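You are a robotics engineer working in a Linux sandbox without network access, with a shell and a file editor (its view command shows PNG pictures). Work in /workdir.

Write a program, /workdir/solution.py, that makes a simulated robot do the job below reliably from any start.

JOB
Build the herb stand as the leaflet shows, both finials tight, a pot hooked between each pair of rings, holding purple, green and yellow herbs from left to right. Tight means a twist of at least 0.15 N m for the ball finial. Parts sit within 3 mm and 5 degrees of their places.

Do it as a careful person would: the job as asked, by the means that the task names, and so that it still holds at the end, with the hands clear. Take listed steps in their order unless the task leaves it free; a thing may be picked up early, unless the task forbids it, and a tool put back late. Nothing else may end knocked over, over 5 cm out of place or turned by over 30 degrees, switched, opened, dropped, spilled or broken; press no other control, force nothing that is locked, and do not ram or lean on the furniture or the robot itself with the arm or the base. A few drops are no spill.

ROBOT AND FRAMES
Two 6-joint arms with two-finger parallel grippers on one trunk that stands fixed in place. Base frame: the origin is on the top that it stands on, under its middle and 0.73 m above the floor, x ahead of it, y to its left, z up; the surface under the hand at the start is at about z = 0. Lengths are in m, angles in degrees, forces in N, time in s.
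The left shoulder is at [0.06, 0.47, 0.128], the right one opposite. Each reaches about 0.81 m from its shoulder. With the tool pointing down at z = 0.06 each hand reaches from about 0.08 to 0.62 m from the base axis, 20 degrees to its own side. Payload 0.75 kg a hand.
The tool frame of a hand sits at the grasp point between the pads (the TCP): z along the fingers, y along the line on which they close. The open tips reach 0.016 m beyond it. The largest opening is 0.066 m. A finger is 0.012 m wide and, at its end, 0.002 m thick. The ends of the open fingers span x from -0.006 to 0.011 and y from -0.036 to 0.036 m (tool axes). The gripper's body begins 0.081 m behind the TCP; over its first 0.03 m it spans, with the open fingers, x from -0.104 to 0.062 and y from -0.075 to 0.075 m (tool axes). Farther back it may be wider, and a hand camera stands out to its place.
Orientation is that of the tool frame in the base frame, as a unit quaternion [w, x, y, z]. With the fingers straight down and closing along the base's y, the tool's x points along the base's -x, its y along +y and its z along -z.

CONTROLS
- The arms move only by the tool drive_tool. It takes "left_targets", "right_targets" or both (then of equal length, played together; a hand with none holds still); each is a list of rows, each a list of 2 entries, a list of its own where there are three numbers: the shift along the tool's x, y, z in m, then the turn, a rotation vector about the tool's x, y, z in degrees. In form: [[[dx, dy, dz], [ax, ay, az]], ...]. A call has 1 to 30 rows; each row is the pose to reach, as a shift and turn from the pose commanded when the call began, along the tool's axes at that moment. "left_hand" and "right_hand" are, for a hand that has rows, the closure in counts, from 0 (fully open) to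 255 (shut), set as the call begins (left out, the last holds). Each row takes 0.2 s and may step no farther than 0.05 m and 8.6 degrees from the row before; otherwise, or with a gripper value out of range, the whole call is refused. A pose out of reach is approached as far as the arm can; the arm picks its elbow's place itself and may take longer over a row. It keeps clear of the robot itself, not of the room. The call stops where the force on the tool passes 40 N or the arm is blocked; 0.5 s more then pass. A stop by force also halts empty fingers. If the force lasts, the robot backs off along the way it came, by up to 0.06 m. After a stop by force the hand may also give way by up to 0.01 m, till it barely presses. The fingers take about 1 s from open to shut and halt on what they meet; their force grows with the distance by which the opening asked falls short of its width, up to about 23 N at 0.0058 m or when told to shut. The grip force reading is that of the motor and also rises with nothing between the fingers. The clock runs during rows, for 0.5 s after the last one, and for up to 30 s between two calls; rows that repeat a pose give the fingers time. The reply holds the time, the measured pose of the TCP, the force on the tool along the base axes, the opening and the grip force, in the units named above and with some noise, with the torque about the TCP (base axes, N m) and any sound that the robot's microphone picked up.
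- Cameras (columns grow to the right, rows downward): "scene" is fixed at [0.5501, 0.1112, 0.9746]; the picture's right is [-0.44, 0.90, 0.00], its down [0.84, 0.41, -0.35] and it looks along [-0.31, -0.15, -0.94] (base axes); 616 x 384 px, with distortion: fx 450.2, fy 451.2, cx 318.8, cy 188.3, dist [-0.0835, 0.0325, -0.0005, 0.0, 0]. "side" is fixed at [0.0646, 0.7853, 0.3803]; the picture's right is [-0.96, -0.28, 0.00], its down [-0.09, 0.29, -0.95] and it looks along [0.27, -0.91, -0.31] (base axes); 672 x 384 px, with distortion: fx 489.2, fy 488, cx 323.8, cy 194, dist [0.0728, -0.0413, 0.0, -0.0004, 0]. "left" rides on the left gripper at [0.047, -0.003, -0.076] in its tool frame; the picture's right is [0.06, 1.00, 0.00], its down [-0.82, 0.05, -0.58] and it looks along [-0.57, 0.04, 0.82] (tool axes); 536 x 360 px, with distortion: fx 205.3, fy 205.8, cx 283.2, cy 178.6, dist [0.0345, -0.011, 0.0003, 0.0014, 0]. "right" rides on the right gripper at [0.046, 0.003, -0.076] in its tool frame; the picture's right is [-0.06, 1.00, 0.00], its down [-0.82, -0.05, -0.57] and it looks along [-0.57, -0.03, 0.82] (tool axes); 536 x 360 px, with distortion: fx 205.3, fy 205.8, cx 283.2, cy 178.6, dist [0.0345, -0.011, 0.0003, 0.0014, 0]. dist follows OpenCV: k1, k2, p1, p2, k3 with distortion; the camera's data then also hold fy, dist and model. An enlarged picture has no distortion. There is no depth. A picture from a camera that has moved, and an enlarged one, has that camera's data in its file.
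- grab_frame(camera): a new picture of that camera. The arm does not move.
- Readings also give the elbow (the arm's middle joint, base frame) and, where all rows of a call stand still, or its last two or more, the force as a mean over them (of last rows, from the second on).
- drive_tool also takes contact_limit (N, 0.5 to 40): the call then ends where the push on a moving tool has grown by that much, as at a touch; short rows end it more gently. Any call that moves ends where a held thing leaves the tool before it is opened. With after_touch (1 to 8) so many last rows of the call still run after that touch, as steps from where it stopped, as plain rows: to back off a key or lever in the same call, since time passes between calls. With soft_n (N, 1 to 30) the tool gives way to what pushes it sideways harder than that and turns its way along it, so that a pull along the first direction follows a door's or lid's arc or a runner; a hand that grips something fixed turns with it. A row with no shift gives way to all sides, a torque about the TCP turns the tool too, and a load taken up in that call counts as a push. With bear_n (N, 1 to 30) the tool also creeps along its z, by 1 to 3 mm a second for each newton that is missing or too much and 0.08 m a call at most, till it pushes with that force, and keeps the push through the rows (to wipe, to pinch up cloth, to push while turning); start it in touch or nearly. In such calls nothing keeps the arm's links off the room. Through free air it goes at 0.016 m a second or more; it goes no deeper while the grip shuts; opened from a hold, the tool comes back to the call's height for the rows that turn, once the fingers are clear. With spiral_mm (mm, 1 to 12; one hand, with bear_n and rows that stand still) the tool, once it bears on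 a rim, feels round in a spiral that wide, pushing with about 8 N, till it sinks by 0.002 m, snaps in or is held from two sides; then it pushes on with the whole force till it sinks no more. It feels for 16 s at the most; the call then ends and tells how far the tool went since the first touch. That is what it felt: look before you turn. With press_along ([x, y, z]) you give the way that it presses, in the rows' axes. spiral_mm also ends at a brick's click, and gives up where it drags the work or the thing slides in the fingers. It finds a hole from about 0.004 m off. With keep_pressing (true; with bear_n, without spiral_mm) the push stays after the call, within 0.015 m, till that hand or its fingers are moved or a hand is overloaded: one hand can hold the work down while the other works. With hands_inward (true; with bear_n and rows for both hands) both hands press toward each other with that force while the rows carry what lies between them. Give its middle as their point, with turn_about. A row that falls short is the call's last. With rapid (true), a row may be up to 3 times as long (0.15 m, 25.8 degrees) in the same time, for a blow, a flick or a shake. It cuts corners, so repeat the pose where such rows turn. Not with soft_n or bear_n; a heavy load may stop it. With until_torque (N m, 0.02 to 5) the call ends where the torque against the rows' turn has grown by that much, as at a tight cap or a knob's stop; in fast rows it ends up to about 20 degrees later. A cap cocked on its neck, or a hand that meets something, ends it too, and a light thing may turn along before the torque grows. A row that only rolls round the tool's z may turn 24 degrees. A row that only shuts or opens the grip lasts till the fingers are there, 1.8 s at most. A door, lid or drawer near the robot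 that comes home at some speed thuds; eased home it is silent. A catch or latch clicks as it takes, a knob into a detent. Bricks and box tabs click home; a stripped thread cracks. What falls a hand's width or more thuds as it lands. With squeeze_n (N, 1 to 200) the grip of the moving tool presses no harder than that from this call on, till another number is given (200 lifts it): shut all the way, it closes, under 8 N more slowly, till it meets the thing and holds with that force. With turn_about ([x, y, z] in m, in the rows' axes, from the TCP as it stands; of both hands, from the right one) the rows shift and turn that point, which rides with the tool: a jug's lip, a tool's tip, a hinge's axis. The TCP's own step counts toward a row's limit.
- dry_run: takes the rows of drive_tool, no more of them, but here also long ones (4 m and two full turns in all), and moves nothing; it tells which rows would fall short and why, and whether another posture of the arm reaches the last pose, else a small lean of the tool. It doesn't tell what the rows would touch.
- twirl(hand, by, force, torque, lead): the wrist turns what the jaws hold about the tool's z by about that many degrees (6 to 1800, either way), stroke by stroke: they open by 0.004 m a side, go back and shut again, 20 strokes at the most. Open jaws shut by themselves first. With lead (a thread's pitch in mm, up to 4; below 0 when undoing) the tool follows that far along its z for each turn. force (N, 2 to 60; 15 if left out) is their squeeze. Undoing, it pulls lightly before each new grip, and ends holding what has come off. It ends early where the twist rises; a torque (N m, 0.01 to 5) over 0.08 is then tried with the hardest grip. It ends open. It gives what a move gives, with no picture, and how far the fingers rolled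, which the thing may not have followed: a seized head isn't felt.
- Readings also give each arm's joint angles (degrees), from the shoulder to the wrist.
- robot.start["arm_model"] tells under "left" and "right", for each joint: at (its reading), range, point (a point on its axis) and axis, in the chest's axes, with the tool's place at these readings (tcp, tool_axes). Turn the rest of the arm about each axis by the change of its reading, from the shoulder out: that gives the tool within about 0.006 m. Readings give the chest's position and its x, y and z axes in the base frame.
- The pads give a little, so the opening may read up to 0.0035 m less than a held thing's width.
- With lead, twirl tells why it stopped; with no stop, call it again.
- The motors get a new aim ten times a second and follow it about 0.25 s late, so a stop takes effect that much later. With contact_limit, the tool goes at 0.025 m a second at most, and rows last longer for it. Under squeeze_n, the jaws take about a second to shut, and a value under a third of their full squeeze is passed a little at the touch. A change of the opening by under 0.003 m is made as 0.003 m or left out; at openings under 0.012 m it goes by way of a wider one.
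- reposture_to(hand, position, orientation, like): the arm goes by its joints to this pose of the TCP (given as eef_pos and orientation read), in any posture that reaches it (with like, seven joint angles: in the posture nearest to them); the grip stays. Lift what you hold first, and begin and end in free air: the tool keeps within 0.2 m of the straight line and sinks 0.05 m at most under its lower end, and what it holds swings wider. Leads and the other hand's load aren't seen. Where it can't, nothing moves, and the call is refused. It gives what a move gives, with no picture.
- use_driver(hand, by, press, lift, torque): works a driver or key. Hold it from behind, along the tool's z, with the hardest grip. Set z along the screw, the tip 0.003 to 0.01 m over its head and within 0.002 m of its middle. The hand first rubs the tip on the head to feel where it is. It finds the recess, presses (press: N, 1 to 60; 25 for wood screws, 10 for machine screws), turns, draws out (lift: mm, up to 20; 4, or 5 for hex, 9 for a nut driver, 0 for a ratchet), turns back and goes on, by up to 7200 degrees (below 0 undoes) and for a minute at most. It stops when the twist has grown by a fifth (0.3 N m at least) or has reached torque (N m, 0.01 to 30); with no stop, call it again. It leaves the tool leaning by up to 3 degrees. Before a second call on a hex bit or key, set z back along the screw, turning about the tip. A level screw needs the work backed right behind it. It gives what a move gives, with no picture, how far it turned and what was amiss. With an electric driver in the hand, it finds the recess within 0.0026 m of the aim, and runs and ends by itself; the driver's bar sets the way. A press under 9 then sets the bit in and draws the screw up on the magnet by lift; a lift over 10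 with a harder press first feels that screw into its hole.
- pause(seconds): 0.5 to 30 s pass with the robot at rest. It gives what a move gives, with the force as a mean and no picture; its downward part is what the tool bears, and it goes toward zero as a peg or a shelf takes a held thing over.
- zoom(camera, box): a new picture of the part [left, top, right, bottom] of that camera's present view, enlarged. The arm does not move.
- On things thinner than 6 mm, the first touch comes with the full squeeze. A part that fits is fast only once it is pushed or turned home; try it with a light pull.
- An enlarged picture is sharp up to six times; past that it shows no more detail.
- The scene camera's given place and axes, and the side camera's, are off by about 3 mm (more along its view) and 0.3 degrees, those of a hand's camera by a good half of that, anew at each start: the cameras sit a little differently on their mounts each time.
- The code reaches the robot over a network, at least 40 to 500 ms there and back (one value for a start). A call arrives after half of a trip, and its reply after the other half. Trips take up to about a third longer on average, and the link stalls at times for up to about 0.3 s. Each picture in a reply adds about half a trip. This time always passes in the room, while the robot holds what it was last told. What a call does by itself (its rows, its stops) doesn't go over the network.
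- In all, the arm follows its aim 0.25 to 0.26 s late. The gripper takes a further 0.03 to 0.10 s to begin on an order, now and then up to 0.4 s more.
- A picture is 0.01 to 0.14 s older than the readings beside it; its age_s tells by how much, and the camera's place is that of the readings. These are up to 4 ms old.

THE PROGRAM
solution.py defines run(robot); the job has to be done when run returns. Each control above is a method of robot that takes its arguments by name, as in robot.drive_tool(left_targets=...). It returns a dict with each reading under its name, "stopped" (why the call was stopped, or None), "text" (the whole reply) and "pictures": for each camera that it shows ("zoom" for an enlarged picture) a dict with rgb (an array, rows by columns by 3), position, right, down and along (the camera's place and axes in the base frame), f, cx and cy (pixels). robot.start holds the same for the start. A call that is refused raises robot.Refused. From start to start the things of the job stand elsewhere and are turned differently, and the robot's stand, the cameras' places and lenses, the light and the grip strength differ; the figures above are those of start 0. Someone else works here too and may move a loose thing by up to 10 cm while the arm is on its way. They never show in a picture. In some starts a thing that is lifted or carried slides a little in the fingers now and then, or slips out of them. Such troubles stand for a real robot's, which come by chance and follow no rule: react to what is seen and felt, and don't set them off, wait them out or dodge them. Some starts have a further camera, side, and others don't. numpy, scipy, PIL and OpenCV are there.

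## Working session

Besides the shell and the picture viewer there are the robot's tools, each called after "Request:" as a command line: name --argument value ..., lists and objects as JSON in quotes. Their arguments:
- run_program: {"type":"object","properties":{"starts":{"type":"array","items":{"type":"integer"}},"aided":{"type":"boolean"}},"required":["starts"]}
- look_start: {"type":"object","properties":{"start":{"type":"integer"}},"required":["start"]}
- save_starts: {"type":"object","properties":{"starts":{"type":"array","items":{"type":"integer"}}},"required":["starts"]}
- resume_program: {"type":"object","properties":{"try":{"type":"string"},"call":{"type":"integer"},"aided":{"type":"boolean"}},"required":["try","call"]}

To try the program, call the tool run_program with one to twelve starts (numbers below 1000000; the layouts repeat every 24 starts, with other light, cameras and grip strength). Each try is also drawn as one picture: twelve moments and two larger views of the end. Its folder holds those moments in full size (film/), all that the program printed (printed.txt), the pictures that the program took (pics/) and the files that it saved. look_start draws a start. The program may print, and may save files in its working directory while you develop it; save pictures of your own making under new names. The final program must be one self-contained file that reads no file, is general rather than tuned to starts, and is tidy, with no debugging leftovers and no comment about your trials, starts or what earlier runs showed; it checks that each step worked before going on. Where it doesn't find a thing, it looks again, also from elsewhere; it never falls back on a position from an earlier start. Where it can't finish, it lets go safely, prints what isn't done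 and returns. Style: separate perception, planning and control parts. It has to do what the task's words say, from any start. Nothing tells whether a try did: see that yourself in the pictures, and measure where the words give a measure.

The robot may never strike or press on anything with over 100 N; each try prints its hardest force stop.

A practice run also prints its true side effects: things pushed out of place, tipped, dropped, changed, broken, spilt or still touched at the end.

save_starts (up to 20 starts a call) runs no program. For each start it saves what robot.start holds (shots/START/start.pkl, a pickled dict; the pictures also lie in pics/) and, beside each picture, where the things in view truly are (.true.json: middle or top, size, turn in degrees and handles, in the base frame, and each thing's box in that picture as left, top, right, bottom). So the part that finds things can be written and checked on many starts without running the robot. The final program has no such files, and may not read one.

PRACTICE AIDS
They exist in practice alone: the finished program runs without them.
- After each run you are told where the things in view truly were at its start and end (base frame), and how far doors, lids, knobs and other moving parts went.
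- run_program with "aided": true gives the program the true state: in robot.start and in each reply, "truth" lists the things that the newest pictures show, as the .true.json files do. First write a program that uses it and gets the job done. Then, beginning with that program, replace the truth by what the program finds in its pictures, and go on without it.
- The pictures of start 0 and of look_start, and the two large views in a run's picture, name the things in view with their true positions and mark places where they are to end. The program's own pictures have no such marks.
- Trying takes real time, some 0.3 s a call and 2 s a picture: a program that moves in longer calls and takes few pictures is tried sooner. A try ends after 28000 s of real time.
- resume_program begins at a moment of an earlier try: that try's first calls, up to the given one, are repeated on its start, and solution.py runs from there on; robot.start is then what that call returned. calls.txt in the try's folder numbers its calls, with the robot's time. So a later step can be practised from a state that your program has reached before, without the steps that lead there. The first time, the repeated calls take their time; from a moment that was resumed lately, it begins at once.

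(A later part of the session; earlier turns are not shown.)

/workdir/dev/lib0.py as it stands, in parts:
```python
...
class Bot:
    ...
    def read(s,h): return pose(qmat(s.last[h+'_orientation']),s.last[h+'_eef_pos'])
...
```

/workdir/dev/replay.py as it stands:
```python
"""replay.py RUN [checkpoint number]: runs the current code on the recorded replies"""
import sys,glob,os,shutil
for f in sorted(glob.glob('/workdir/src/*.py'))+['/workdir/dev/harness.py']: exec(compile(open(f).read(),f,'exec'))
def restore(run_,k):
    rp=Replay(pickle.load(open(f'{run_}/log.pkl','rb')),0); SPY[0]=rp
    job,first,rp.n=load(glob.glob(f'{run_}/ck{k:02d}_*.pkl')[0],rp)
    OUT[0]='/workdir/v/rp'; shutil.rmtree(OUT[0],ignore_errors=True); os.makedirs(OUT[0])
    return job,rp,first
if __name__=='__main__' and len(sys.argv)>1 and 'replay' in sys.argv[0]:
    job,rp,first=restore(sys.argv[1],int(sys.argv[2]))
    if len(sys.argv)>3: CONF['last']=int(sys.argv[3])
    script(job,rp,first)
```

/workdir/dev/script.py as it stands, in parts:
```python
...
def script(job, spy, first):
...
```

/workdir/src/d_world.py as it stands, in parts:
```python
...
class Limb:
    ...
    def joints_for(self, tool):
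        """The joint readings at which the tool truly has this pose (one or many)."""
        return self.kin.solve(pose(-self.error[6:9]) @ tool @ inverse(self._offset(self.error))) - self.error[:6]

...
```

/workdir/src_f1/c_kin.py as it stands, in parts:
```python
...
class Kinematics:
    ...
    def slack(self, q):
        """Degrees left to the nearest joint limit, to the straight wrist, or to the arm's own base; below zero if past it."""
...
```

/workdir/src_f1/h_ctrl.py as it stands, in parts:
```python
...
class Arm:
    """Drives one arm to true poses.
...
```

```bash
cd /workdir; sed -n 120,145p runs/036_start158/dev.txt | cut -c1-260; ls runs/036_start158 runs/036_start158/ov | head -40; tail -32 runs/036_start158/calls.txt | cut -c1-260; cat dev/t45.py
```

```text
   sink 3.0 went 3.7 F [5.6, 8.3, 2.4]
   [316] look r d0.6/0.03 l d0.4/0.05 marks 0.91 | square rail 0.67/892 d0.3/2.9 E(-1.6 0.9 0.9 t3/3) | post 0.73/192 d0.1/0.1 | post 0.71/35 d0.1/0.1
   gate False [-14.85   0.68]
   [323] look r d0.9/0.08 l d0.2/0.09 marks 0.90 | square rail 0.73/939 d0.8/0.3 E(-2.0 0.2 0.6 t4/3) | post 0.80/133 d0.4/0.1 | post 0.68/38 d0.2/0.1
   settle 0.5/3.1 -> 0.52/2.1 in 10
   [340] look r d0.9/0.20 l d0.6/0.11 marks 0.92 | square rail 0.66/911 d0.3/2.7 E(-2.2 0.2 -0.0 t2/2) | post 0.76/153 d0.1/0.1 | post 0.64/44 d0.1/0.0
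   settle 1.2/3.3 -> 0.43/0.6 in 11
   [358] look r d0.9/0.21 l d0.4/0.07 marks 0.91 | square rail 0.69/914 d0.1/0.0 E(-1.3 0.5 -0.2 t0/0) | post 0.76/157 d0.1/0.1 | post 0.74/34 d0.0/0.0
   settle 1.1/0.3 -> 0.26/0.5 in 3
   [367] look r d1.4/0.09 l d0.4/0.05 marks 0.90 | square rail 0.71/897 d0.1/0.1 E(-1.9 0.1 -0.1 t0/0) | post 0.77/156 d0.1/0.0 | post 0.77/39 d0.0/0.0
   settle 0.7/1.6 -> 0.51/1.5 in 7
   sink 6.7 went 3.1 F [8.0, 10.9, 3.2]
   sink 3.0 went 3.0 F [7.5, 10.0, 2.6]
   sink 3.0 went 2.8 F [7.2, 9.9, 1.5]
   [383] look r d0.9/0.15 l d0.4/0.07 marks 0.92 | square rail 0.68/899 d0.4/2.4 E(-1.8 0.8 0.5 t3/3) | post 0.78/190 d0.2/0.1 | post 0.71/35 d0.3/0.2
   gate False [-13.66   0.7 ]
   [390] look r d0.8/0.13 l d0.1/0.04 marks 0.89 | square rail 0.74/940 d0.8/0.2 E(-1.4 1.0 0.8 t3/3) | post 0.85/124 d0.3/0.1 | post 0.74/43 d0.4/0.2
   settle 1.8/1.3 -> 0.06/1.7 in 4
   [401] look r d1.4/0.45 l d0.6/0.13 marks 0.90 | square rail 0.74/911 d0.7/3.7 E(-0.5 0.9 -0.7 t3/3) | post 0.84/142 d0.3/0.1 | post 0.76/33 d0.3/0.2
square rail: the right arm can't reach that far
square rail: the right arm has no clear way
square rail: the right arm has no clear way
square rail: the right arm has no clear way
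square rail: the right arm has no clear way
square rail: the right arm has no clear way
square rail: the right arm has no clear way
runs/036_start158:
calls.txt
ck00_0.pkl
ck01_31.pkl
ck02_89.pkl
ck03_141.pkl
ck04_222.pkl
dev.txt
film
film.png
log.pkl
ov
pics
printed.txt
solution.py

runs/036_start158/ov:
006_look0.jpg
010_look0.jpg
014_look0.jpg
016_look0.jpg
019_rec0.jpg
020_rec0.jpg
021_rec0.jpg
022_rec0.jpg
023_rec0.jpg
024_rec0.jpg
025_rec0.jpg
026_rec0.jpg
027_rec0.jpg
028_rec0.jpg
029_rec0.jpg
030_rec0.jpg
031_rec0.jpg
045_look0.jpg
045_look1.jpg
048_look0.jpg
054_look0.jpg
060_look0.jpg
060_look1.jpg
371 481.8 s drive_tool
372 483.6 s drive_tool
373 485.5 s drive_tool
374 487.4 s drive_tool
375 488.6 s drive_tool
376 489.5 s drive_tool
377 490.4 s drive_tool
378 490.6 s grab_frame
379 490.8 s grab_frame
380 491.1 s zoom
381 491.5 s zoom
382 491.8 s zoom
383 492.0 s zoom
384 494.3 s drive_tool
385 494.5 s grab_frame
386 494.7 s grab_frame
387 495.0 s zoom
388 495.3 s zoom
389 495.6 s zoom
390 495.8 s zoom
391 497.8 s drive_tool
392 499.7 s drive_tool
393 501.7 s drive_tool
394 503.7 s drive_tool
395 505.7 s drive_tool
396 505.8 s grab_frame
397 506.1 s grab_frame
398 506.4 s zoom
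399 506.6 s zoom
400 506.9 s zoom
401 507.2 s zoom
402 513.1 s drive_tool
"""t45.py RUN ck stopcall : replay up to a call, showing the last lines"""
exec(open('/workdir/dev/replay.py').read().replace("if __name__","if 0 and __name__"))
exec(open('/workdir/dev/script.py').read()); DROPS.clear()
class Stop(BaseException): pass
class Upto(dict):
    def __missing__(s,k): raise Stop
for a in sys.argv[1:]:
    run,ck,stop=a.split(':'); job,rp,first=restore('runs/'+run,int(ck)); rp.all=Upto({k:v for k,v in rp.all.items() if k<=int(stop)})
    so=sys.stdout; sys.stdout=io.StringIO(); t=time.time()
    try: script(job,rp,first)
    except Stop: pass
    except Exception as e: print('end',repr(e)[:80])
    txt=sys.stdout.getvalue(); sys.stdout=so
    print('## '+a+' %.0f s'%(time.time()-t),*[l[:170] for l in txt.split('\n')[-int(os.environ.get('L',5)):] if l],sep='\n')
```

```bash
cd /workdir; cat src/g_plan.py
```

```text
# ======================================================================================
# Planning: room to move, grasps, and ways
# ======================================================================================

BLADE_SKIN = Shape([Solid(BLADE, BLACK)]).skin(7 * MM)
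FINGER_SKIN = np.concatenate([BLADE_SKIN, Shape([hidden(KNUCKLE)]).skin(16 * MM)])
PALM_SKIN = PALM.skin(28 * MM)
ROOMY, RUNG = 0.03, 0.015


def clearance(points, radii, bodies, most=ROOMY):
    """For each set of balls, the least distance to any of the bodies, up to a limit."""
    flat, radii = points.reshape(-1, 3), np.broadcast_to(radii, points.shape[:-1]).ravel()
    gap = np.full(len(flat), most)
    for body in bodies:
        radius = radii + body.margin
        world, reach = body.world, most + radius.max()
        corners = apply(world, body.shape.points)
        low, high = corners.min(0) - reach, corners.max(0) + reach
        near = np.flatnonzero(flat[:, 2] < high[2])
        near = near[np.all((flat[near] > low) & (flat[near] < high), 1)]
        local = apply(inverse(world), flat[near])
        for solid in body.shape.solids if len(near) else ():
            rough = box_distance(local, solid.low, solid.high)
            close = rough - radius[near] < gap[near]
            depth = (local[close] @ solid.planes[:, :3].T + solid.planes[:, 3]).max(1)
            which = near[close]
            gap[which] = np.minimum(gap[which], np.where(depth > 0, np.maximum(depth, rough[close]), depth) - radius[which])
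    return gap.reshape(points.shape[:-1]).min(-1)


def arm_balls(limb, q, gap, load=None):
    """Balls that cover the arm for each set of joint readings; their radii hold the safety margins."""
    finger = FINGER_SKIN + Y * gap / 2
    points = np.concatenate([finger, finger * [1, -1, 1], PALM_SKIN] + ([] if load is None else [load]))
    radii = np.interp(points[:, 2], [-0.09, -0.04, 0.01], [0.010, 0.005, 0.001])
    radii[len(points) - (0 if load is None else len(load)):] = 0
    tool = limb.true_pose(q)
    points = points @ np.swapaxes(tool[:, :3, :3], 1, 2) + tool[:, None, :3, 3]
    elbow, wrist = limb.elbow_and_wrist(q)
    forearm = elbow[:, None] + np.linspace(0, 1, 6)[:, None] * (wrist - elbow)[:, None]
    return np.concatenate([points, forearm], 1), np.concatenate([radii, [0.078, 0.06, 0.055, 0.055, 0.055, 0.055]])


def line(a, b, step=0.01):
    """Poses on the straight way from one pose to another, the first left out."""
    distance, angle = apart(a, b)
    count, twist = max(1, math.ceil(distance / step), math.ceil(angle / 4)), twist_to(a, b)
    return np.array([nudge(a, twist * (k + 1) / count) for k in range(count)])


def standoff(kind, grasp):
    """How far the tool has to draw back from a grasp for its fingers to be well clear of the thing."""
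    points = apply(inverse(grasp.tool), kind.skin)
    return FINGER_TIP + 0.02 - points[np.abs(points[:, 0]) < 0.035, 2].min()


class Place:
    """A pose for a part, with the shifts from it by which the part comes in or goes out.

    With less to spare, holds nearer to the joints' limits and to other things will do there.
    The tilt limits how far the tool is from pointing down, the slope how far its closing line is from level.
    """

    def __init__(self, at, way=(Z * 0.03,), spare=1.0, tilt=78, slope=27):
        self.at, self.way, self.spare, self.tilt, self.slope = at, list(way), spare, tilt, slope


class Seat:
    """Where a part belongs: a pose in the axes of another thing.

    Its gates are the heights over that pose at which the part passes an opening, each with the
    aim that this takes (both in mm). Its mates are the parts that have those openings. A part
    is through a gate when it has sunk past it by the entry depth.
    """

    entry, tilt = 0.003, 78

    def __init__(self, name, kind, base, at, gates, mates=(), colour=None):
        self.name, self.kind, self.base, self.local = name, kind, base, pose(np.array(at) * MM)
        self.gates, self.mates, self.colour = np.array(gates) * MM, list(mates), colour
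        self.top = self.gates[0, 0] + 0.014
        self.part, self.spin = None, np.eye(4)

    def where(self):
        return self.base.world @ self.local

    def shift(self, height):
        """From the seat to where the part is at a height on its way in."""
        return Z * height

    def above(self, height):
        return shifted(self.where() @ self.spin, self.shift(height))

    def height(self, part):
        """How far each of a part's key points is over its place."""
        return (apply(part.world, part.kind.keys) - apply(self.above(0), part.kind.keys))[:, 2]

    def holds(self, part):
        """Whether a part sits in its place; a herb's ragged outline allows only a rougher measure."""
        distance = np.linalg.norm(part.middle - apply(self.above(0), part.shape.middle))
        angle = angle_between(part.world[:3, 2], self.where()[:3, 2]) if part.kind.round else apart(part.world, self.above(0))[1]
        return max(distance / 0.003, angle / 5) < (3 if part.kind is HERBS else 1)

    def takes(self, part):
        return part.kind is self.kind and part.colour == self.colour

    def near(self, part):
        return self.takes(part) and np.linalg.norm((part.world - self.where())[:2, 3]) < 0.02 and self.height(part).min() > -0.015

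    def place(self, spare=1.0):
        return Place(self.where(), [self.shift(self.top), self.shift(self.top / 2)], spare, self.tilt)


class RailSeat(Seat):
    """A rail's place: across the tops of the posts."""

    def where(self):
        a, b = (apply(post.world, Z * (SHOULDER + 10) * MM) * [1, 1, 0] for post in self.mates)
        return pose((a + b) / 2, turn(Z, heading(a - b) - 90)) @ self.local


class StudSeat(Seat):
    """A finial's place: upright under the top of a post's stud."""

    entry, tilt = 0.0015, 5

    def where(self):
        return pose(apply(self.base.world, Z * STUD_TOP * MM)) @ self.local

    def holds(self, part):
        return part.tight and super().holds(part)


class HookSeat(Seat):
    """A pot's place on the round rail. The pot comes from the robot's side and meets the rail with the flare of its hook."""

    def where(self):
        return pose(self.base.world[:3, 3], turn(Z, wrap(heading(self.base.world[:3, 1]) - 90, 180))) @ self.local

    def shift(self, height):
        return Z * height - self.where()[:3, 0] * np.interp(height, [0.004, 0.012, 0.024, 0.031], [0, 0.0014, 0.0014, 0.012])


Rating = collections.namedtuple("Rating", "cost spin tool", defaults=[None, None])
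Leg = collections.namedtuple("Leg", "cost hold place taker", defaults=[None])


def cheapest(legs):
    return min(legs, key=lambda leg: leg.cost, default=None)


class Planner:
    """Chooses holds, each a hand and a grasp, and ways. It shuns tool poses that are like those which have failed."""

    REGRASP = 1.5

    def __init__(self, world):
        self.world, self.failures = world, collections.defaultdict(list)

    def obstacles(self, hand, but=(), other_arm=True):
        world = self.world
        others = world.limbs[OTHER[hand]].bodies if other_arm else []
        return world.things(list(but) + [world.limbs[hand].held]) + [world.bounds] + others

    def room(self, hand, tools, gap, obstacles, most=0.012):
        """For each tool pose, the joints' slack in degrees and the clearance, which is below zero if out of reach."""
        limb = self.world.limbs[hand]
        q = limb.joints_for(tools)
        slack, clear = limb.kin.slack(q), np.full(len(q), -1.0)
        if np.any(slack > 0):
            clear[slack > 0] = clearance(*arm_balls(limb, q[slack > 0], gap), obstacles, most)
        return slack, clear

    def rate(self, part, place, holds=None):
        """The cost of holding a part at a place, for each hold that will do there, with the best of the part's symmetric turns.

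        The hold that the part is in counts as it really is, and needs nothing to spare.
        """
        kind, rated = part.kind, {}
        for hand, grasp in itertools.product(HANDS, kind.grasps) if holds is None else holds:
            limb, obstacles = self.world.limbs[hand], self.obstacles(hand, [part], other_arm=False)
            actual = limb.held is part and grasp is part.grasp
            tools = place.at @ kind.spins @ (inverse(part.local) if actual else grasp.tool)
            spare = 0 if actual else place.spare
            tilt, slope = np.arccos(np.clip(-tools[:, 2, 2], -1, 1)) / DEG, np.arcsin(np.minimum(np.abs(tools[:, 2, 1]), 1)) / DEG
            left = np.flatnonzero((tilt < min(place.tilt, 78 - 10 * spare)) & (slope < place.slope + 5 * actual))
            slack, clear = np.full(len(tools), 15.0), np.full(len(tools), 0.012)
            back = standoff(kind, grasp)
            for station in [tools] + [tools @ pose(-Z * d) for d in (back, back / 2)] + [pose(shift) @ tools for shift in place.way]:
                if len(left):
                    s, c = self.room(hand, station[left], grasp.opening, obstacles)
                    slack[left], clear[left] = np.minimum(slack[left], s), np.minimum(clear[left], c)
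                    left = left[(s > 2.5 * spare) & (c > 0.003 * (spare - 1))]
            if len(left):
                cost = (tilt / 45) ** 2 + (limb.joints_for(tools)[:, 5] / 240) ** 2 + grasp.cost
                cost += np.interp(slack, [0, 7, 15], [3.5, 0.5, 0]) + 1 - clear / 0.012
                cost += self.stigma(hand, tools)
                best = left[np.argmin(cost[left])]
                rated[hand, grasp] = Rating(cost[best], kind.spins[best], tools[best])
        return rated

    def stigma(self, hand, tools):
        """What it costs that a hand has failed at poses like these."""
        cost = np.zeros(len(tools))
        for failed, weight in self.failures[hand]:
            off = inverse(failed) @ tools
            likeness = np.maximum(1 - Rotation.from_matrix(off[:, :3, :3]).magnitude() / (45 * DEG), 0)
            cost += (0.5 + weight * likeness) * (np.linalg.norm(off[:, :3, 3], axis=1) < 0.06)
        return cost

    def spin_for(self, part, place, hold):
        """The best of a part's symmetric turns for a hold at a place; None if none will do."""
        rated = self.rate(part, place, [hold])
        return rated[hold].spin if rated else None

    def free_spots(self, part):
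        """Spots where a part can be put down, those with the most room first: a few in the middle, and a few on each side."""
        world = self.world
        grid = itertools.product((-0.26, -0.22, -0.18, -0.145, -0.12, -0.1, -0.05, 0, 0.05, 0.11), np.arange(-0.45, 0.46, 0.05), [0])
        spots = apply(world.board.world, list(grid))
        floors = np.array([[world.floor(at + 0.04 * d, POTS) for d in (X, -X, Y, -Y)] for at in spots])
        spots[:, 2] = floors[:, 0]
        others, aside = world.things([part, world.table, world.board]), spots[:, 1] - world.board.world[1, 3]
        low = clearance(spots[:, None] + Z * 0.012 + lathe([(24, 0)], sides=10) * MM, 0.0, others + [world.board], 0.004)
        wide = clearance(spots[:, None] + Z * 0.04, 0.0, others, 0.12)
        around = clearance(spots[:, None] + Z * 0.15, 0.0, others, 0.2)
        free = (np.ptp(floors, axis=1) == 0) & (floors[:, 0] < 0.01) & (low > 0.0035) & (wide > 0.055) & (spots[:, 0] > 0.06)
        zones, kept = np.digitize(aside, [-0.17, 0.17]), []
        for k in np.argsort(0.15 * np.abs(aside) - wide - 0.5 * around):
            full = sum(zones[j] == zones[k] for j in kept) >= (3 if zones[k] == 1 else 2)
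            if free[k] and not full and all(np.linalg.norm(spots[k] - spots[j]) > 0.06 for j in kept):
                kept.append(k)
        return spots[kept]

    def relays(self, part, rest):
        """Places on the free spots where a part rests in a given way."""
        kind, others = part.kind, self.world.things([part, self.world.table])
        yaws = [0] if kind.round and rest[2, 2] > 0.9 else range(0, 360, 45)
        for at, yaw in itertools.product(self.free_spots(part), yaws):
            turned = pose(rotation=turn(Z, yaw)) @ rest
            placed = shifted(turned, at - apply(turned, kind.shape.middle) * [1, 1, 0])
            if clearance(apply(placed, kind.skin)[None] + Z * 0.004, 0.0, others)[0] > 0.003:
                yield Place(placed)

    def resting_places(self, part):
        """Where a held part can be set aside: a rail on its bearers, other parts on a free spot."""
        if part.kind not in RAILS:
            for rest in part.kind.rests:
                yield from self.relays(part, rest)
            return
        for roll, x in itertools.product((0, 90, -90), (-0.154, -0.096, -0.125)):
            placed = self.world.board.world @ pose((x, 0, BEARER_TOP * MM + 0.006), turn(Y, roll))
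            if clearance(apply(placed, part.kind.skin)[None], 0.0, self.world.loose())[0] > 0.01:
                yield Place(placed)

    def route(self, part, here, goal):
        """The first leg of the best way to a goal, for a part that starts in one of the holds rated in here; None if there is none."""
        direct = [Leg(here[hold].cost + rating.cost, hold, goal) for hold, rating in self.rate(part, goal, here).items()]
        if not here or (direct and cheapest(direct).cost < 2.5 * self.REGRASP):
            return cheapest(direct)
        detours = self.hand_overs if part.kind in (PLATES, *RAILS) else self.stopovers
        return cheapest(direct + list(detours(part, here, self.rate(part, goal))))

    def stopovers(self, part, here, there):
        """Legs to places where a part is put down for a new grasp; one that lies may have to be turned round first."""
        def link(a, b):
            return cheapest(Leg(a[hold].cost + b[hold].cost, hold, None) for hold in a if hold in b)

        stops = [(there, 0.0)] if there else []
        for rest in part.kind.rests[:2]:
            legs, onward, stops = [], stops, []
            for place in self.relays(part, rest) if onward else ():
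                rated = self.rate(part, place)
                stop = self.REGRASP + 2.5 * abs(place.at[1, 3])
                rests = [stop + leg.cost + cost for later, cost in onward if (leg := link(rated, later))]
                if rests:
                    stops.append((rated, min(rests)))
                    if first := link(here, rated):
                        legs.append(Leg(first.cost + min(rests), first.hold, place))
            if legs:
                return legs
        return []

    def hand_overs(self, part, here, there):
        """Legs to places in the air where the other hand takes a part over."""
        for x, z, roll in itertools.product((-0.11, -0.06), (0.16, 0.22), (-45, 45, -25, 25)):
            place = Place(self.world.board.world @ pose((x, 0, z), turn(Y, roll)), slope=55)
            givers, takers = self.rate(part, place, here), self.rate(part, place, there)
            for (hand, grasp), given in givers.items():
                tool = place.at @ given.spin @ (inverse(part.local) if part.grasp else grasp.tool)
                giver = [Node(tool @ pose(Y * s * grasp.opening / 2), shape=FINGERS[s]) for s in BOTH] + [Node(tool, shape=PALM)]
                for taker, taken in takers.items():
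                    if taker[0] != hand:
                        tools = place.at @ taken.spin @ taker[1].tool @ [pose(-Z * d) for d in (0, 0.03)]
                        clear = self.room(taker[0], tools, taker[1].opening, giver, 0.02)[1].min()
                        cost = here[hand, grasp].cost + given.cost + taken.cost + there[taker].cost + self.REGRASP
                        if clear > 0.004:
                            yield Leg(cost + 3 * (1 - clear / 0.02), (hand, grasp), place, taker)

    def vantages(self, hand, points, but=()):
        """Tool poses, best first, from which a free hand sees some points well, and across the other hand's view."""
        world, target, tools = self.world, points.mean(0), []
        limb, other = world.limbs[hand], world.limbs[OTHER[hand]]
        for yaw, away, slope, aside in itertools.product(range(0, 360, 15), (0.17, 0.22, 0.28), (28, 42), (28, 42)):
            axes = pointing_down(yaw, aside + slope - 90)
            tools.append(pose(target - turn(Z, yaw) @ turn(Y, slope) @ X * away - axes @ limb.camera.local[:3, 3], axes))
        tools = np.array(tools)
        slack, clear = self.room(hand, tools, WIDEST, self.obstacles(hand), 0.02)
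        screens = [b for b in world.things([world.foot, world.board, world.table, *but]) + other.bodies]
        rated = []
        for tool in tools[(slack > 4) & (clear > 0.018)]:
            eye = apply(tool, limb.camera.local[:3, 3])
            seen = np.mean(cast(eye, unit(points - eye), screens)[0] > np.linalg.norm(points - eye, axis=1))
            across = abs(math.sin((heading(target - eye) - heading(target - other.camera.world[:3, 3])) * DEG))
            rated.append((2 * seen + 0.6 * across - 3 * np.linalg.norm(target - eye) - (limb.joints_for(tool)[5] / 200) ** 2, tool))
        return [tool for _, tool in sorted(rated, key=lambda r: -r[0])]

    def ladder(self, limb, end, clear_of):
        """Joint readings that rise from a tool pose as far as there is room: straight up, or aslant where that gets higher."""
        outward, best = unit((end[:3, 3] - limb.kin.shoulder) * [1, 1, 0]), []
        heights = np.arange(0, 0.3, RUNG)
        for slant in (0 * outward, -0.6 * outward, 0.8 * outward, np.cross(Z, outward), np.cross(outward, Z)):
            rungs = limb.joints_for(np.array([shifted(end, (Z + slant) * h) for h in heights]))
            clear = clear_of(rungs)
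            least = np.minimum(clear[0] - 0.002 + 0.1 * heights, 0.01) if slant.any() else min(clear[0] - 0.002, 0.002)
            count = 1 + int(np.cumprod(((limb.kin.slack(rungs) > 0) & (clear > least))[1:]).sum())
            if not len(best) or count > len(best) + 2:
                best = rungs[:count]
            if end[2, 3] + RUNG * len(best) > 0.27:
                break
        return best

    def way_out(self, limb, clear_of):
        """Joint readings that lead a hand out of a tight spot, each step the way that gains the most room."""
        way, tool = [limb.q], limb.hand.world
        steps = 0.01 * unit([d for d in itertools.product((-1, 0, 1), repeat=3) if any(d)])
        for _ in range(12):
            q = limb.joints_for(np.array([shifted(tool, step) for step in steps]))
            now, clear = clear_of(way[-1][None])[0], clear_of(q)
            allowed = (clear > now - 0.0005) & (limb.kin.slack(q) > min(0, limb.kin.slack(way[-1])))
            if now > 0.02 or not allowed.any():
                break
            best = np.argmax(np.where(allowed, clear + 0.05 * steps @ (Z - tool[:3, 2]), -1))
            way, tool = way + [q[best]], shifted(tool, steps[best])
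        return np.array(way)

    def way_over(self, limb, start, goal, clear_of):
        """Legs from one tool pose to another: up, across and down, as low as leaves room. None if there is no such way."""
        ends = [self.ladder(limb, end, clear_of) for end in (start, goal)]
        best, best_clear = None, 0.002
        for height in np.arange(min(start[2, 3], goal[2, 3]), max(start[2, 3], goal[2, 3]) + 0.25, 2 * RUNG):
            up, down = (rungs[:max(1, round((height - end[2, 3]) / RUNG) + 1)] for rungs, end in zip(ends, (start, goal)))
            for via in ([], [np.r_[up[-1][0], -8, 75, 0, 100, up[-1][5]], np.r_[down[-1][0], -8, 75, 0, 100, down[-1][5]]]):
                corners = [up[-1], *via, down[-1]]
                across = np.concatenate([np.linspace(a, b, 2 + int(np.max(np.abs(b - a) / [1.5, 1.5, 1.5, 4, 4, 6])))
                                         for a, b in zip(corners, corners[1:])])
                clear = clear_of(across).min() if limb.kin.slack(across).min() >= min(0, limb.kin.slack(up[-1])) - 1 else -1
                clear = min(clear, 0.01 + clear / 4) if via else clear
                if clear > best_clear:
                    best, best_clear = [up, across, down[::-1]], clear
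                if clear >= 0.02:
                    return best
        return best

    def way_to(self, hand, goal, gap):
        """Legs of joint readings that lead a hand to a tool pose; None if there is no way."""
        limb, obstacles = self.world.limbs[hand], self.obstacles(hand)
        load = None if limb.held is None else apply(limb.held.local, limb.held.kind.skin)

        def clear_of(q):
            return clearance(*arm_balls(limb, q, gap, load), obstacles)

        if limb.kin.slack(limb.joints_for(goal)) < 0 or clear_of(limb.joints_for(goal[None]))[0] < -0.004:
            return None
        if way := self.way_over(limb, limb.hand.world, goal, clear_of):
            return way
        out = self.way_out(limb, clear_of)
        way = self.way_over(limb, limb.true_pose(out[-1]), goal, clear_of)
        return way and [out] + way
```

```bash
cd /workdir; cat dev/replay.py | head -60; cat dev/script.py | head -40; grep -n "def slack" -A12 src/c_kin.py; grep -n "def solve" -A40 src/c_kin.py; grep -n "def joints_for" -A12 src/d_world.py
```

```text
"""replay.py RUN [checkpoint number]: runs the current code on the recorded replies"""
import sys,glob,os,shutil
for f in sorted(glob.glob('/workdir/src/*.py'))+['/workdir/dev/harness.py']: exec(compile(open(f).read(),f,'exec'))
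def restore(run_,k):
    rp=Replay(pickle.load(open(f'{run_}/log.pkl','rb')),0); SPY[0]=rp
    job,first,rp.n=load(glob.glob(f'{run_}/ck{k:02d}_*.pkl')[0],rp)
    OUT[0]='/workdir/v/rp'; shutil.rmtree(OUT[0],ignore_errors=True); os.makedirs(OUT[0])
    return job,rp,first
if __name__=='__main__' and len(sys.argv)>1 and 'replay' in sys.argv[0]:
    job,rp,first=restore(sys.argv[1],int(sys.argv[2]))
    if len(sys.argv)>3: CONF['last']=int(sys.argv[3])
    script(job,rp,first)
def compare(job, spy):
    w = job.world
    truth = spy.start.get('truth')
    if not truth: return
    T = {t['name']: t for t in truth}; f = np.array(T['herb stand foot']['centre']) * [1, 1, 0]; off = w.board.world[:3, 3] - f
    print('anchor off', off * 1000, heading(w.board.world[:3, 0]), 'leaflet', None if w.leaflet is None else (w.leaflet.world[:2, 3] - off[:2] - T['leaflet']['centre'][:2]) * 1000)
    for p in w.parts:
        t = min(truth, key=lambda t: np.linalg.norm(p.middle - off - t['centre']))
        print('  ', p.name, '~', t['name'], np.round((p.middle - off - t['centre']) * 1000, 1), 'yaw', round(wrap(heading(p.world[:3, 0]) - t['yaw'] - 90)) if p.kind in (POTS, SQUARE_RAILS, ROUND_RAILS) else '', 'tilt', round(angle_between(p.world[:3, 2], Z)), t['tilt'], {k: round(v, 2) for k, v in (getattr(p, 'bloom', None) or {}).items()} or '')
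def script(job, spy, first):
    last = CONF.get('last', 99)
    try:
        if first == 0:
            checkpoint(job, 0); job.scout.survey()
            with contextlib.suppress(Exception): compare(job, spy)
        for k, seat in enumerate(job.leaflet_steps(), 1):
            if k < first: seat.part = job.seats[k - 1].part; continue
            job.seats = job.seats[:k - 1]
            checkpoint(job, k)
            if k > last: return
            print(f'=== step {k} {seat.name} at call {spy.n} t {spy.t}')
            job.seats.append(seat); job.fill(seat)
        checkpoint(job, k + 1)
    except Trouble as t:
        print('STOPPED', t)
    job.stand_back(); print('UNDONE', job.undone())
65:    def slack(self, q):
66-        """Degrees left to the nearest joint limit, to the straight wrist, or to the arm's own base; below zero if past it."""
67-        tool = self.forward(q)
68-        balls = self.BALLS[:, :3] @ np.swapaxes(tool[..., :3, :3], -1, -2) + tool[..., None, :3, 3]
69-        beyond = np.stack([np.linalg.norm((balls - self.shoulder)[..., :2], axis=-1), balls[..., 2]], -1) - self.DRUM
70-        to_base = (np.linalg.norm(np.maximum(beyond, 0), axis=-1) - self.BALLS[:, 3]).min(-1)
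71-        to_limit = np.minimum(q - self.limits[:, 0], self.limits[:, 1] - q).min(-1)
72-        return np.minimum.reduce([to_limit, q[..., 4] - 15, 110 - np.abs(q[..., 3]), to_base / (2 * MM)])
51:    def solve(self, tool):
52-        """Joint angles for tool poses, elbow up and wrist not flipped; see slack for whether they hold."""
53-        axes = tool[..., :3, :3]
54-        to = tool[..., :3, 3] - self.hand * axes[..., 2] - self.shoulder
55-        azimuth = np.arctan2(to[..., 1], to[..., 0])
56-        span = np.linalg.norm(to, axis=-1)
57-        bend = np.arccos(np.clip((span ** 2 - self.upper ** 2 - self.fore ** 2) / (2 * self.upper * self.fore), -1, 1))
58-        lean = np.arccos(to[..., 2] / span) - np.arctan2(self.fore * np.sin(bend), self.upper + self.fore * np.cos(bend))
59-        w = np.swapaxes(about_z(azimuth) @ about_y(lean + bend), -1, -2) @ axes
60-        roll, pitch = np.arctan2(w[..., 1, 2], w[..., 0, 2]), np.arccos(np.clip(w[..., 2, 2], -1, 1))
61-        spin = np.arctan2(w[..., 2, 1], -w[..., 2, 0])
62-        return np.stack([self.sense * azimuth, lean - self.crook, bend + self.crook,
63-                         self.sense * roll, pitch, self.sense * spin], -1) / DEG
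64-
65-    def slack(self, q):
66-        """Degrees left to the nearest joint limit, to the straight wrist, or to the arm's own base; below zero if past it."""
67-        tool = self.forward(q)
68-        balls = self.BALLS[:, :3] @ np.swapaxes(tool[..., :3, :3], -1, -2) + tool[..., None, :3, 3]
69-        beyond = np.stack([np.linalg.norm((balls - self.shoulder)[..., :2], axis=-1), balls[..., 2]], -1) - self.DRUM
70-        to_base = (np.linalg.norm(np.maximum(beyond, 0), axis=-1) - self.BALLS[:, 3]).min(-1)
71-        to_limit = np.minimum(q - self.limits[:, 0], self.limits[:, 1] - q).min(-1)
72-        return np.minimum.reduce([to_limit, q[..., 4] - 15, 110 - np.abs(q[..., 3]), to_base / (2 * MM)])
154:    def joints_for(self, tool):
155-        """The joint readings at which the tool truly has this pose (one or many)."""
156-        return self.kin.solve(pose(-self.error[6:9]) @ tool @ inverse(self._offset(self.error))) - self.error[:6]
157-
158-    def elbow_and_wrist(self, q):
159-        elbow, wrist, _ = self.kin.links(q + self.error[:6])
160-        return elbow + self.error[6:9], wrist + self.error[6:9]
161-
162-    def _refresh(self):
163-        self.hand.local = self.true_pose(self.q)
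164-        steps = np.diag(self.PRIOR * 1e-3)
165-        self.gain = np.array([twist_to(self.hand.local, self.true_pose(self.q, self.error + s)) / s.sum() for s in steps]).T
166-        self.hand.cov = self.gain @ self.cov @ self.gain.T + spread(0.15, 0.03)
```

View /workdir/runs/036_start158/film.png

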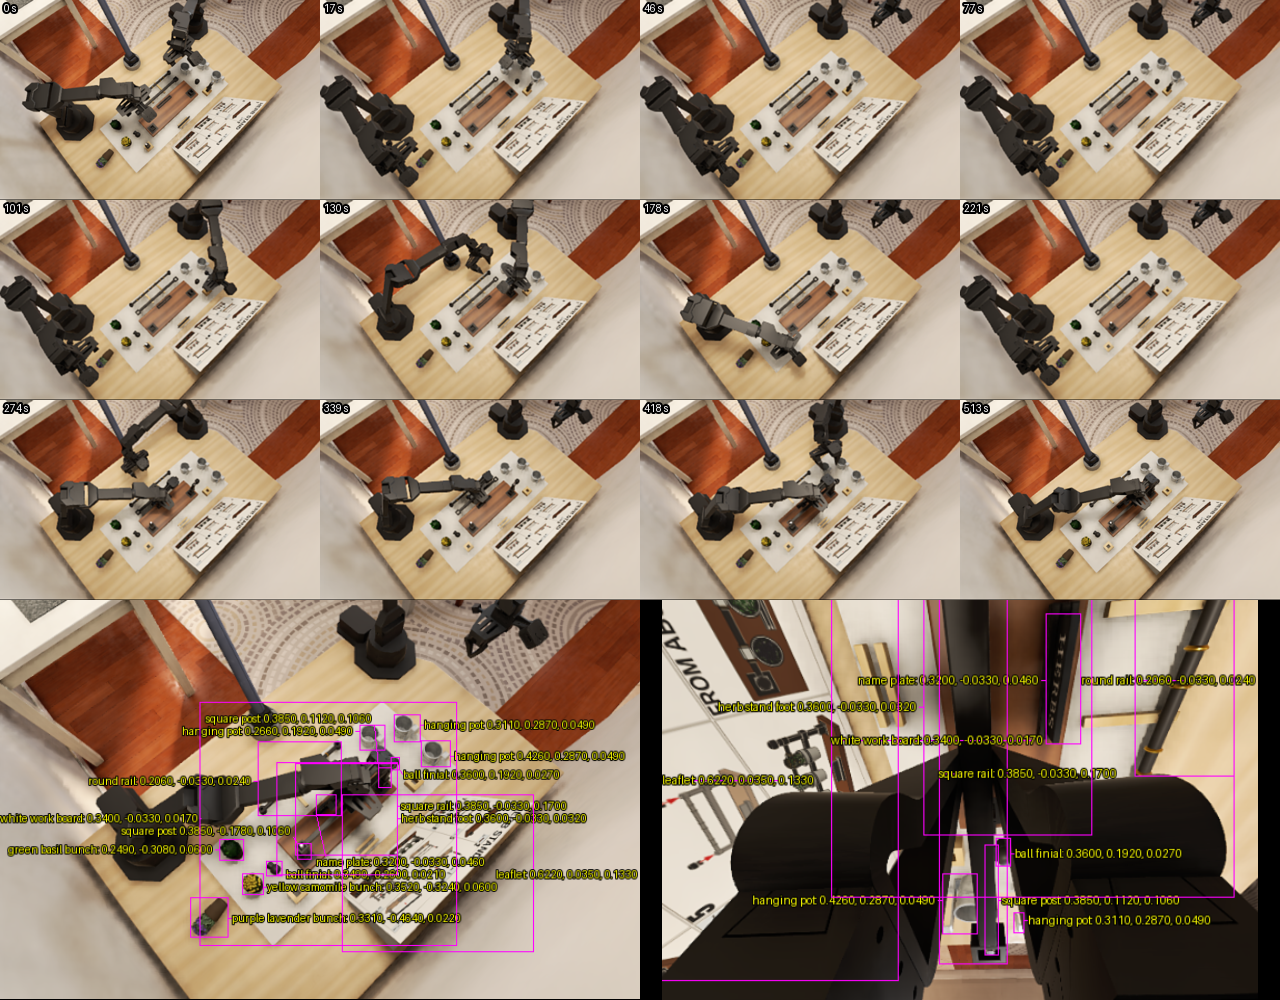

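```bash
cd /workdir; cat > dev/t60.py <<'E'
exec(open('/workdir/dev/replay.py').read().replace("if __name__","if 0 and __name__"))
exec(open('/workdir/dev/script.py').read()); DROPS.clear()
import traceback
class Stop(BaseException): pass
job,rp,first=restore('runs/036_start158',4)
arm=job.arms['right']
orig=Arm.slide
def slide(self,goal,*a,**k):
    q=self.limb.joints_for(goal)
    print('SLIDE',self.name,'from',np.round(self.limb.q,1),'to',np.round(q,1),'slack',round(float(self.limb.kin.slack(self.limb.q)),1),round(float(self.limb.kin.slack(q)),1), np.round(goal[:3,3]*1000))
    try: return orig(self,goal,*a,**k)
    except NoWay:
        traceback.print_stack(limit=5); 
        raise
Arm.slide=slide
o2=Arm.settle
def settle(self,goal,*a,**k):
    q=self.limb.joints_for(goal)
    print('SETTLE',self.name,'from',np.round(self.limb.q,1),'to',np.round(q,1),'slack',round(float(self.limb.kin.slack(self.limb.q)),1),round(float(self.limb.kin.slack(q)),1))
    return o2(self,goal,*a,**k)
Arm.settle=settle
o3=Arm.travel
n=[0]
def travel(self,goal,*a,**k):
    try: return o3(self,goal,*a,**k)
    except NoWay:
        q=self.limb.joints_for(goal)
        print('TRAVEL fails',np.round(q,1),self.limb.kin.slack(q)); n[0]+=1
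        if n[0]>1: raise Stop
        raise
Arm.travel=travel
try: script(job,rp,first)
except Stop: pass
print(arm.limb.kin.limits)
E
python3 dev/t60.py 2>&1 | grep -av "look r" | cut -c1-220 | tail -60
```

```text
    traceback.print_stack(limit=5);
=== step 4 square rail at call 222 t 0
   [224] foot [0.5 0.2 0. ] r[0.  0.  0.1] scene says [ 0.2 -0.1  0. ] r[0. 0. 0.] 0.99
ROUTE square rail at [265. -35.  25.] tilt 0 spare 1.0: ('right', 1, 0.8, 'direct')
SLIDE right from [ 63.9  23.1  88.8   3.6  59.1 -28.4] to [ 63.6  23.3  87.9   4.2  60.3 -28.4] slack 44.1 45.3 [264. -37.  75.]
SLIDE right from [ 63.6  23.6  88.1   3.9  60.5 -28.7] to [ 64.   27.4  89.2   4.5  54.9 -28.6] slack 45.5 39.9 [263. -30.  36.]
SETTLE right from [ 63.8  27.4  89.2   4.7  54.9 -28.5] to [ 64.   28.   89.1   4.6  54.6 -28.6] slack 39.9 39.6
   settle 2.0/4.5 -> 0.69/0.2 in 1
   gripped 11.3 32.6
SLIDE right from [ 64.   27.9  89.4   4.9  53.9 -28.5] to [ 64.   25.4  87.2   4.6  58.5 -27.9] slack 38.9 43.5 [264. -28.  61.]
   watcher True [-147.   36.   79.]
SLIDE right from [ 51.5  37.4  36.8   6.1  97.1 -36.8] to [ 51.9  38.3  38.    5.2  96.1 -36.3] slack 15.6 16.8 [384. -30. 202.]
SETTLE right from [ 51.8  38.2  38.3   5.3  95.5 -36.1] to [ 51.9  38.3  38.1   5.2  96.1 -36.3] slack 17.1 16.9
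   settle 1.6/1.5 -> 0.38/1.9 in 4
   sink 7.5 went 7.0 F [9.2, 10.4, 2.0]
   gate True [-2.84 -4.72]
SLIDE right from [ 51.9  37.9  40.3   5.3  94.7 -36.5] to [ 51.9  36.6  46.2   5.3  89.7 -37. ] slack 19.0 25.0 [384. -30. 176.]
SETTLE right from [ 51.9  37.   45.2   5.3  90.7 -36.9] to [ 51.9  36.6  46.2   5.3  89.6 -36.9] slack 24.0 25.0
   settle 0.6/1.9 -> 0.15/2.0 in 2
SETTLE right from [ 52.   36.6  45.9   5.3  90.  -36.9] to [ 51.8  36.6  46.2   5.5  89.6 -37. ] slack 24.7 25.0
   settle 1.2/2.4 -> 0.51/1.3 in 8
SETTLE right from [ 52.   36.3  46.8   5.2  89.2 -37.2] to [ 51.8  36.7  46.1   5.6  89.7 -37.1] slack 25.6 24.9
   settle 1.4/1.1 -> 0.49/2.4 in 5
SETTLE right from [ 51.9  36.2  46.5   5.3  89.4 -37.1] to [ 51.7  36.7  46.    5.6  89.8 -37.2] slack 25.3 24.8
   settle 0.8/2.2 -> 0.35/1.3 in 3
   sink 6.9 went 5.2 F [3.0, 3.0, -1.3]
   sink 3.0 went 1.0 F [6.8, 8.2, 2.8]
   sink 3.0 went 3.7 F [5.6, 8.3, 2.4]
   gate False [-14.85   0.68]
SLIDE right from [ 51.8  35.7  49.9   5.3  86.4 -37.5] to [ 51.8  36.6  44.    5.3  91.4 -36.9] slack 28.6 22.8 [384. -30. 187.]
SLIDE right from [ 51.8  35.8  44.7   5.3  91.3 -36.6] to [ 52.7  39.6  40.6   3.1  94.5 -36. ] slack 23.5 19.3 [384. -29. 176.]
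SETTLE right from [ 52.7  39.4  40.5   3.3  94.5 -36.2] to [ 52.7  39.5  40.7   3.1  94.4 -36. ] slack 19.2 19.5
   settle 0.5/3.1 -> 0.52/2.1 in 10
SLIDE right from [ 52.9  39.5  40.8   2.8  94.5 -35.7] to [ 53.3  42.8  34.5   1.6  99.4 -35.4] slack 19.6 13.3 [384. -28. 175.]
SETTLE right from [ 53.1  43.1  33.4   1.8 100.  -35.6] to [ 53.3  42.8  34.6   1.6  99.4 -35.4] slack 12.2 13.4
   settle 1.2/3.3 -> 0.43/0.6 in 11
SETTLE right from [ 53.4  42.1  36.    1.4  98.5 -35.3] to [ 53.3  42.6  34.9   1.6  99.2 -35.5] slack 14.7 13.7
   settle 1.1/0.3 -> 0.26/0.5 in 3
SETTLE right from [ 53.3  42.7  34.9   1.5  99.3 -35.4] to [ 53.3  42.8  34.6   1.5  99.3 -35.5] slack 13.7 13.4
   settle 0.7/1.6 -> 0.51/1.5 in 7
   sink 6.7 went 3.1 F [8.0, 10.9, 3.2]
   sink 3.0 went 3.0 F [7.5, 10.0, 2.6]
   sink 3.0 went 2.8 F [7.2, 9.9, 1.5]
   gate False [-13.66   0.7 ]
SLIDE right from [ 53.4  41.3  39.3   1.5  95.6 -35.5] to [ 53.4  43.4  31.3   1.6 101.6 -35.2] slack 18.1 10.1 [384. -28. 186.]
SLIDE right from [ 53.4  43.2  31.6   1.6 101.5 -35.2] to [ 54.   47.2  26.2  -0.2 105.4 -35.1] slack 10.4 5.0 [384. -27. 175.]
SETTLE right from [ 54.1  47.1  26.3  -0.  105.2 -34.8] to [ 54.   47.1  26.4  -0.2 105.3 -35.1] slack 5.1 5.2
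   settle 1.8/1.3 -> 0.06/1.7 in 4
SLIDE right from [ 54.1  46.9  27.   -0.4 105.1 -35.1] to [ 54.9  55.1  10.8  -2.5 115.7 -34.9] slack 5.7 -10.4 [384. -27. 176.]
SLIDE right from [ 54.1  46.9  27.   -0.4 105.1 -35.1] to [ 54.1  51.   10.8  -0.3 117.2 -35. ] slack 5.7 -10.4 [385. -27. 220.]
square rail: the right arm can't reach that far
TRAVEL fails [  5.2 -13.4  90.6  -1.  102.8   6. ] 23.16728741129542
square rail: the right arm has no clear way
TRAVEL fails [  5.2 -13.4  90.6  -1.  102.8   6. ] 23.16728741129542
[[-175.    175.  ]
 [-104.     70.  ]
 [  21.22  178.  ]
 [-175.    175.  ]
 [-105.    126.  ]
 [-175.    175.  ]]
```

```bash
cd /workdir; ls runs/036_start158/ov | awk -F_ '$1>=300 && $1<=345' | tr '\n' ' '; grep -n "STUD_TOP\b.*=\|SHOULDER.*=\|EYE_HEIGHT.*=\|COLLAR_TOP.*=" src/*.py | head; grep -n "def square_rail\|def rail" -A22 src/b_solids.py | head -70; grep -ah "gate False" runs/03[2-6]_*/dev.txt | wc -l;  grep -a "gate False" runs/0[23]*_*/dev.txt | grep -a "\[.* .*\]" | cut -c1-110 | tail -40
```

```text
304_look0.jpg 304_look1.jpg 304_look2.jpg 304_look3.jpg 304_look4.jpg 304_look5.jpg 316_look0.jpg 316_look1.jpg 316_look2.jpg 316_look3.jpg 316_look4.jpg 316_look5.jpg 323_look0.jpg 323_look1.jpg 323_look2.jpg 323_look3.jpg 323_look4.jpg 323_look5.jpg 340_look0.jpg 340_look1.jpg 340_look2.jpg 340_look3.jpg 340_look4.jpg 340_look5.jpg src/b_solids.py:87:COLLAR_TOP, SHOULDER, STUD_TOP, EYE_HEIGHT = 69.0, 130.0, 156.0, 16.0
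src/b_solids.py:111:              Solid(lathe([(3.8, 120), (3.8, STUD_TOP - 0.8), (2.8, STUD_TOP + 0.2)], sides=16), STEEL)])
6
runs/027_start30/dev.txt:   gate False [-12.22  -0.85]
runs/027_start30/dev.txt:   gate False [-11.31  -0.14]
runs/027_start31/dev.txt:   gate False [-1.24  0.16]
runs/027_start31/dev.txt:   gate False [-11.16  -1.53]
runs/027_start31/dev.txt:   gate False [-7.24 -0.09]
runs/027_start32/dev.txt:   gate False [-0.45 -0.05]
runs/027_start32/dev.txt:   gate False [-8.35 -0.2 ]
runs/027_start33/dev.txt:   gate False [-11.43  -0.5 ]
runs/027_start33/dev.txt:   gate False [-1.58 -0.22]
runs/027_start35/dev.txt:   gate False [-12.54  -0.18]
runs/027_start35/dev.txt:   gate False [-12.79  -0.63]
runs/029_start30/dev.txt:   gate False [-11.94  -0.11]
runs/029_start30/dev.txt:   gate False [-10.05  -1.16]
runs/029_start30/dev.txt:   gate False [-12.25   0.15]
runs/029_start32/dev.txt:   gate False [-11.1    0.19]
runs/029_start33/dev.txt:   gate False [-8.45 -1.55]
runs/029_start33/dev.txt:   gate False [-9.89 -0.58]
runs/029_start48/dev.txt:   gate False [-1.1   0.43]
runs/030_start59/dev.txt:   gate False [-12.46  -0.18]
runs/030_start59/dev.txt:   gate False [-11.91  -0.61]
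runs/030_start59/dev.txt:   gate False [-2.1  -1.59]
runs/030_start59/dev.txt:   gate False [-12.72  -0.49]
runs/030_start59/dev.txt:   gate False [-0.65 -0.41]
runs/030_start59/dev.txt:   gate False [-0.59 -0.27]
runs/030_start59/dev.txt:   gate False [-0.52 -0.5 ]
runs/030_start59/dev.txt:   gate False [-0.71  0.02]
runs/030_start59/dev.txt:   gate False [-0.35 -0.49]
runs/030_start59/dev.txt:   gate False [-1.1   1.16]
runs/030_start76/dev.txt:   gate False [-12.75  -1.41]
runs/030_start78/dev.txt:   gate False [2.88 1.26]
runs/030_start78/dev.txt:   gate False [1.82 1.54]
runs/030_start78/dev.txt:   gate False [0.1  0.15]
runs/030_start80/dev.txt:   gate False [-5.76 -0.98]
runs/030_start80/dev.txt:   gate False [-6.2  -1.05]
runs/030_start80/dev.txt:   gate False [-7.41 -1.08]
runs/034_start121/dev.txt:   gate False [-1.3  -6.11]
runs/034_start126/dev.txt:   gate False [-5.24  1.42]
runs/036_start158/dev.txt:   gate False [-14.85   0.68]
runs/036_start158/dev.txt:   gate False [-13.66   0.7 ]
runs/036_start159/dev.txt:   gate False [ 0.18 -0.4 ]
```

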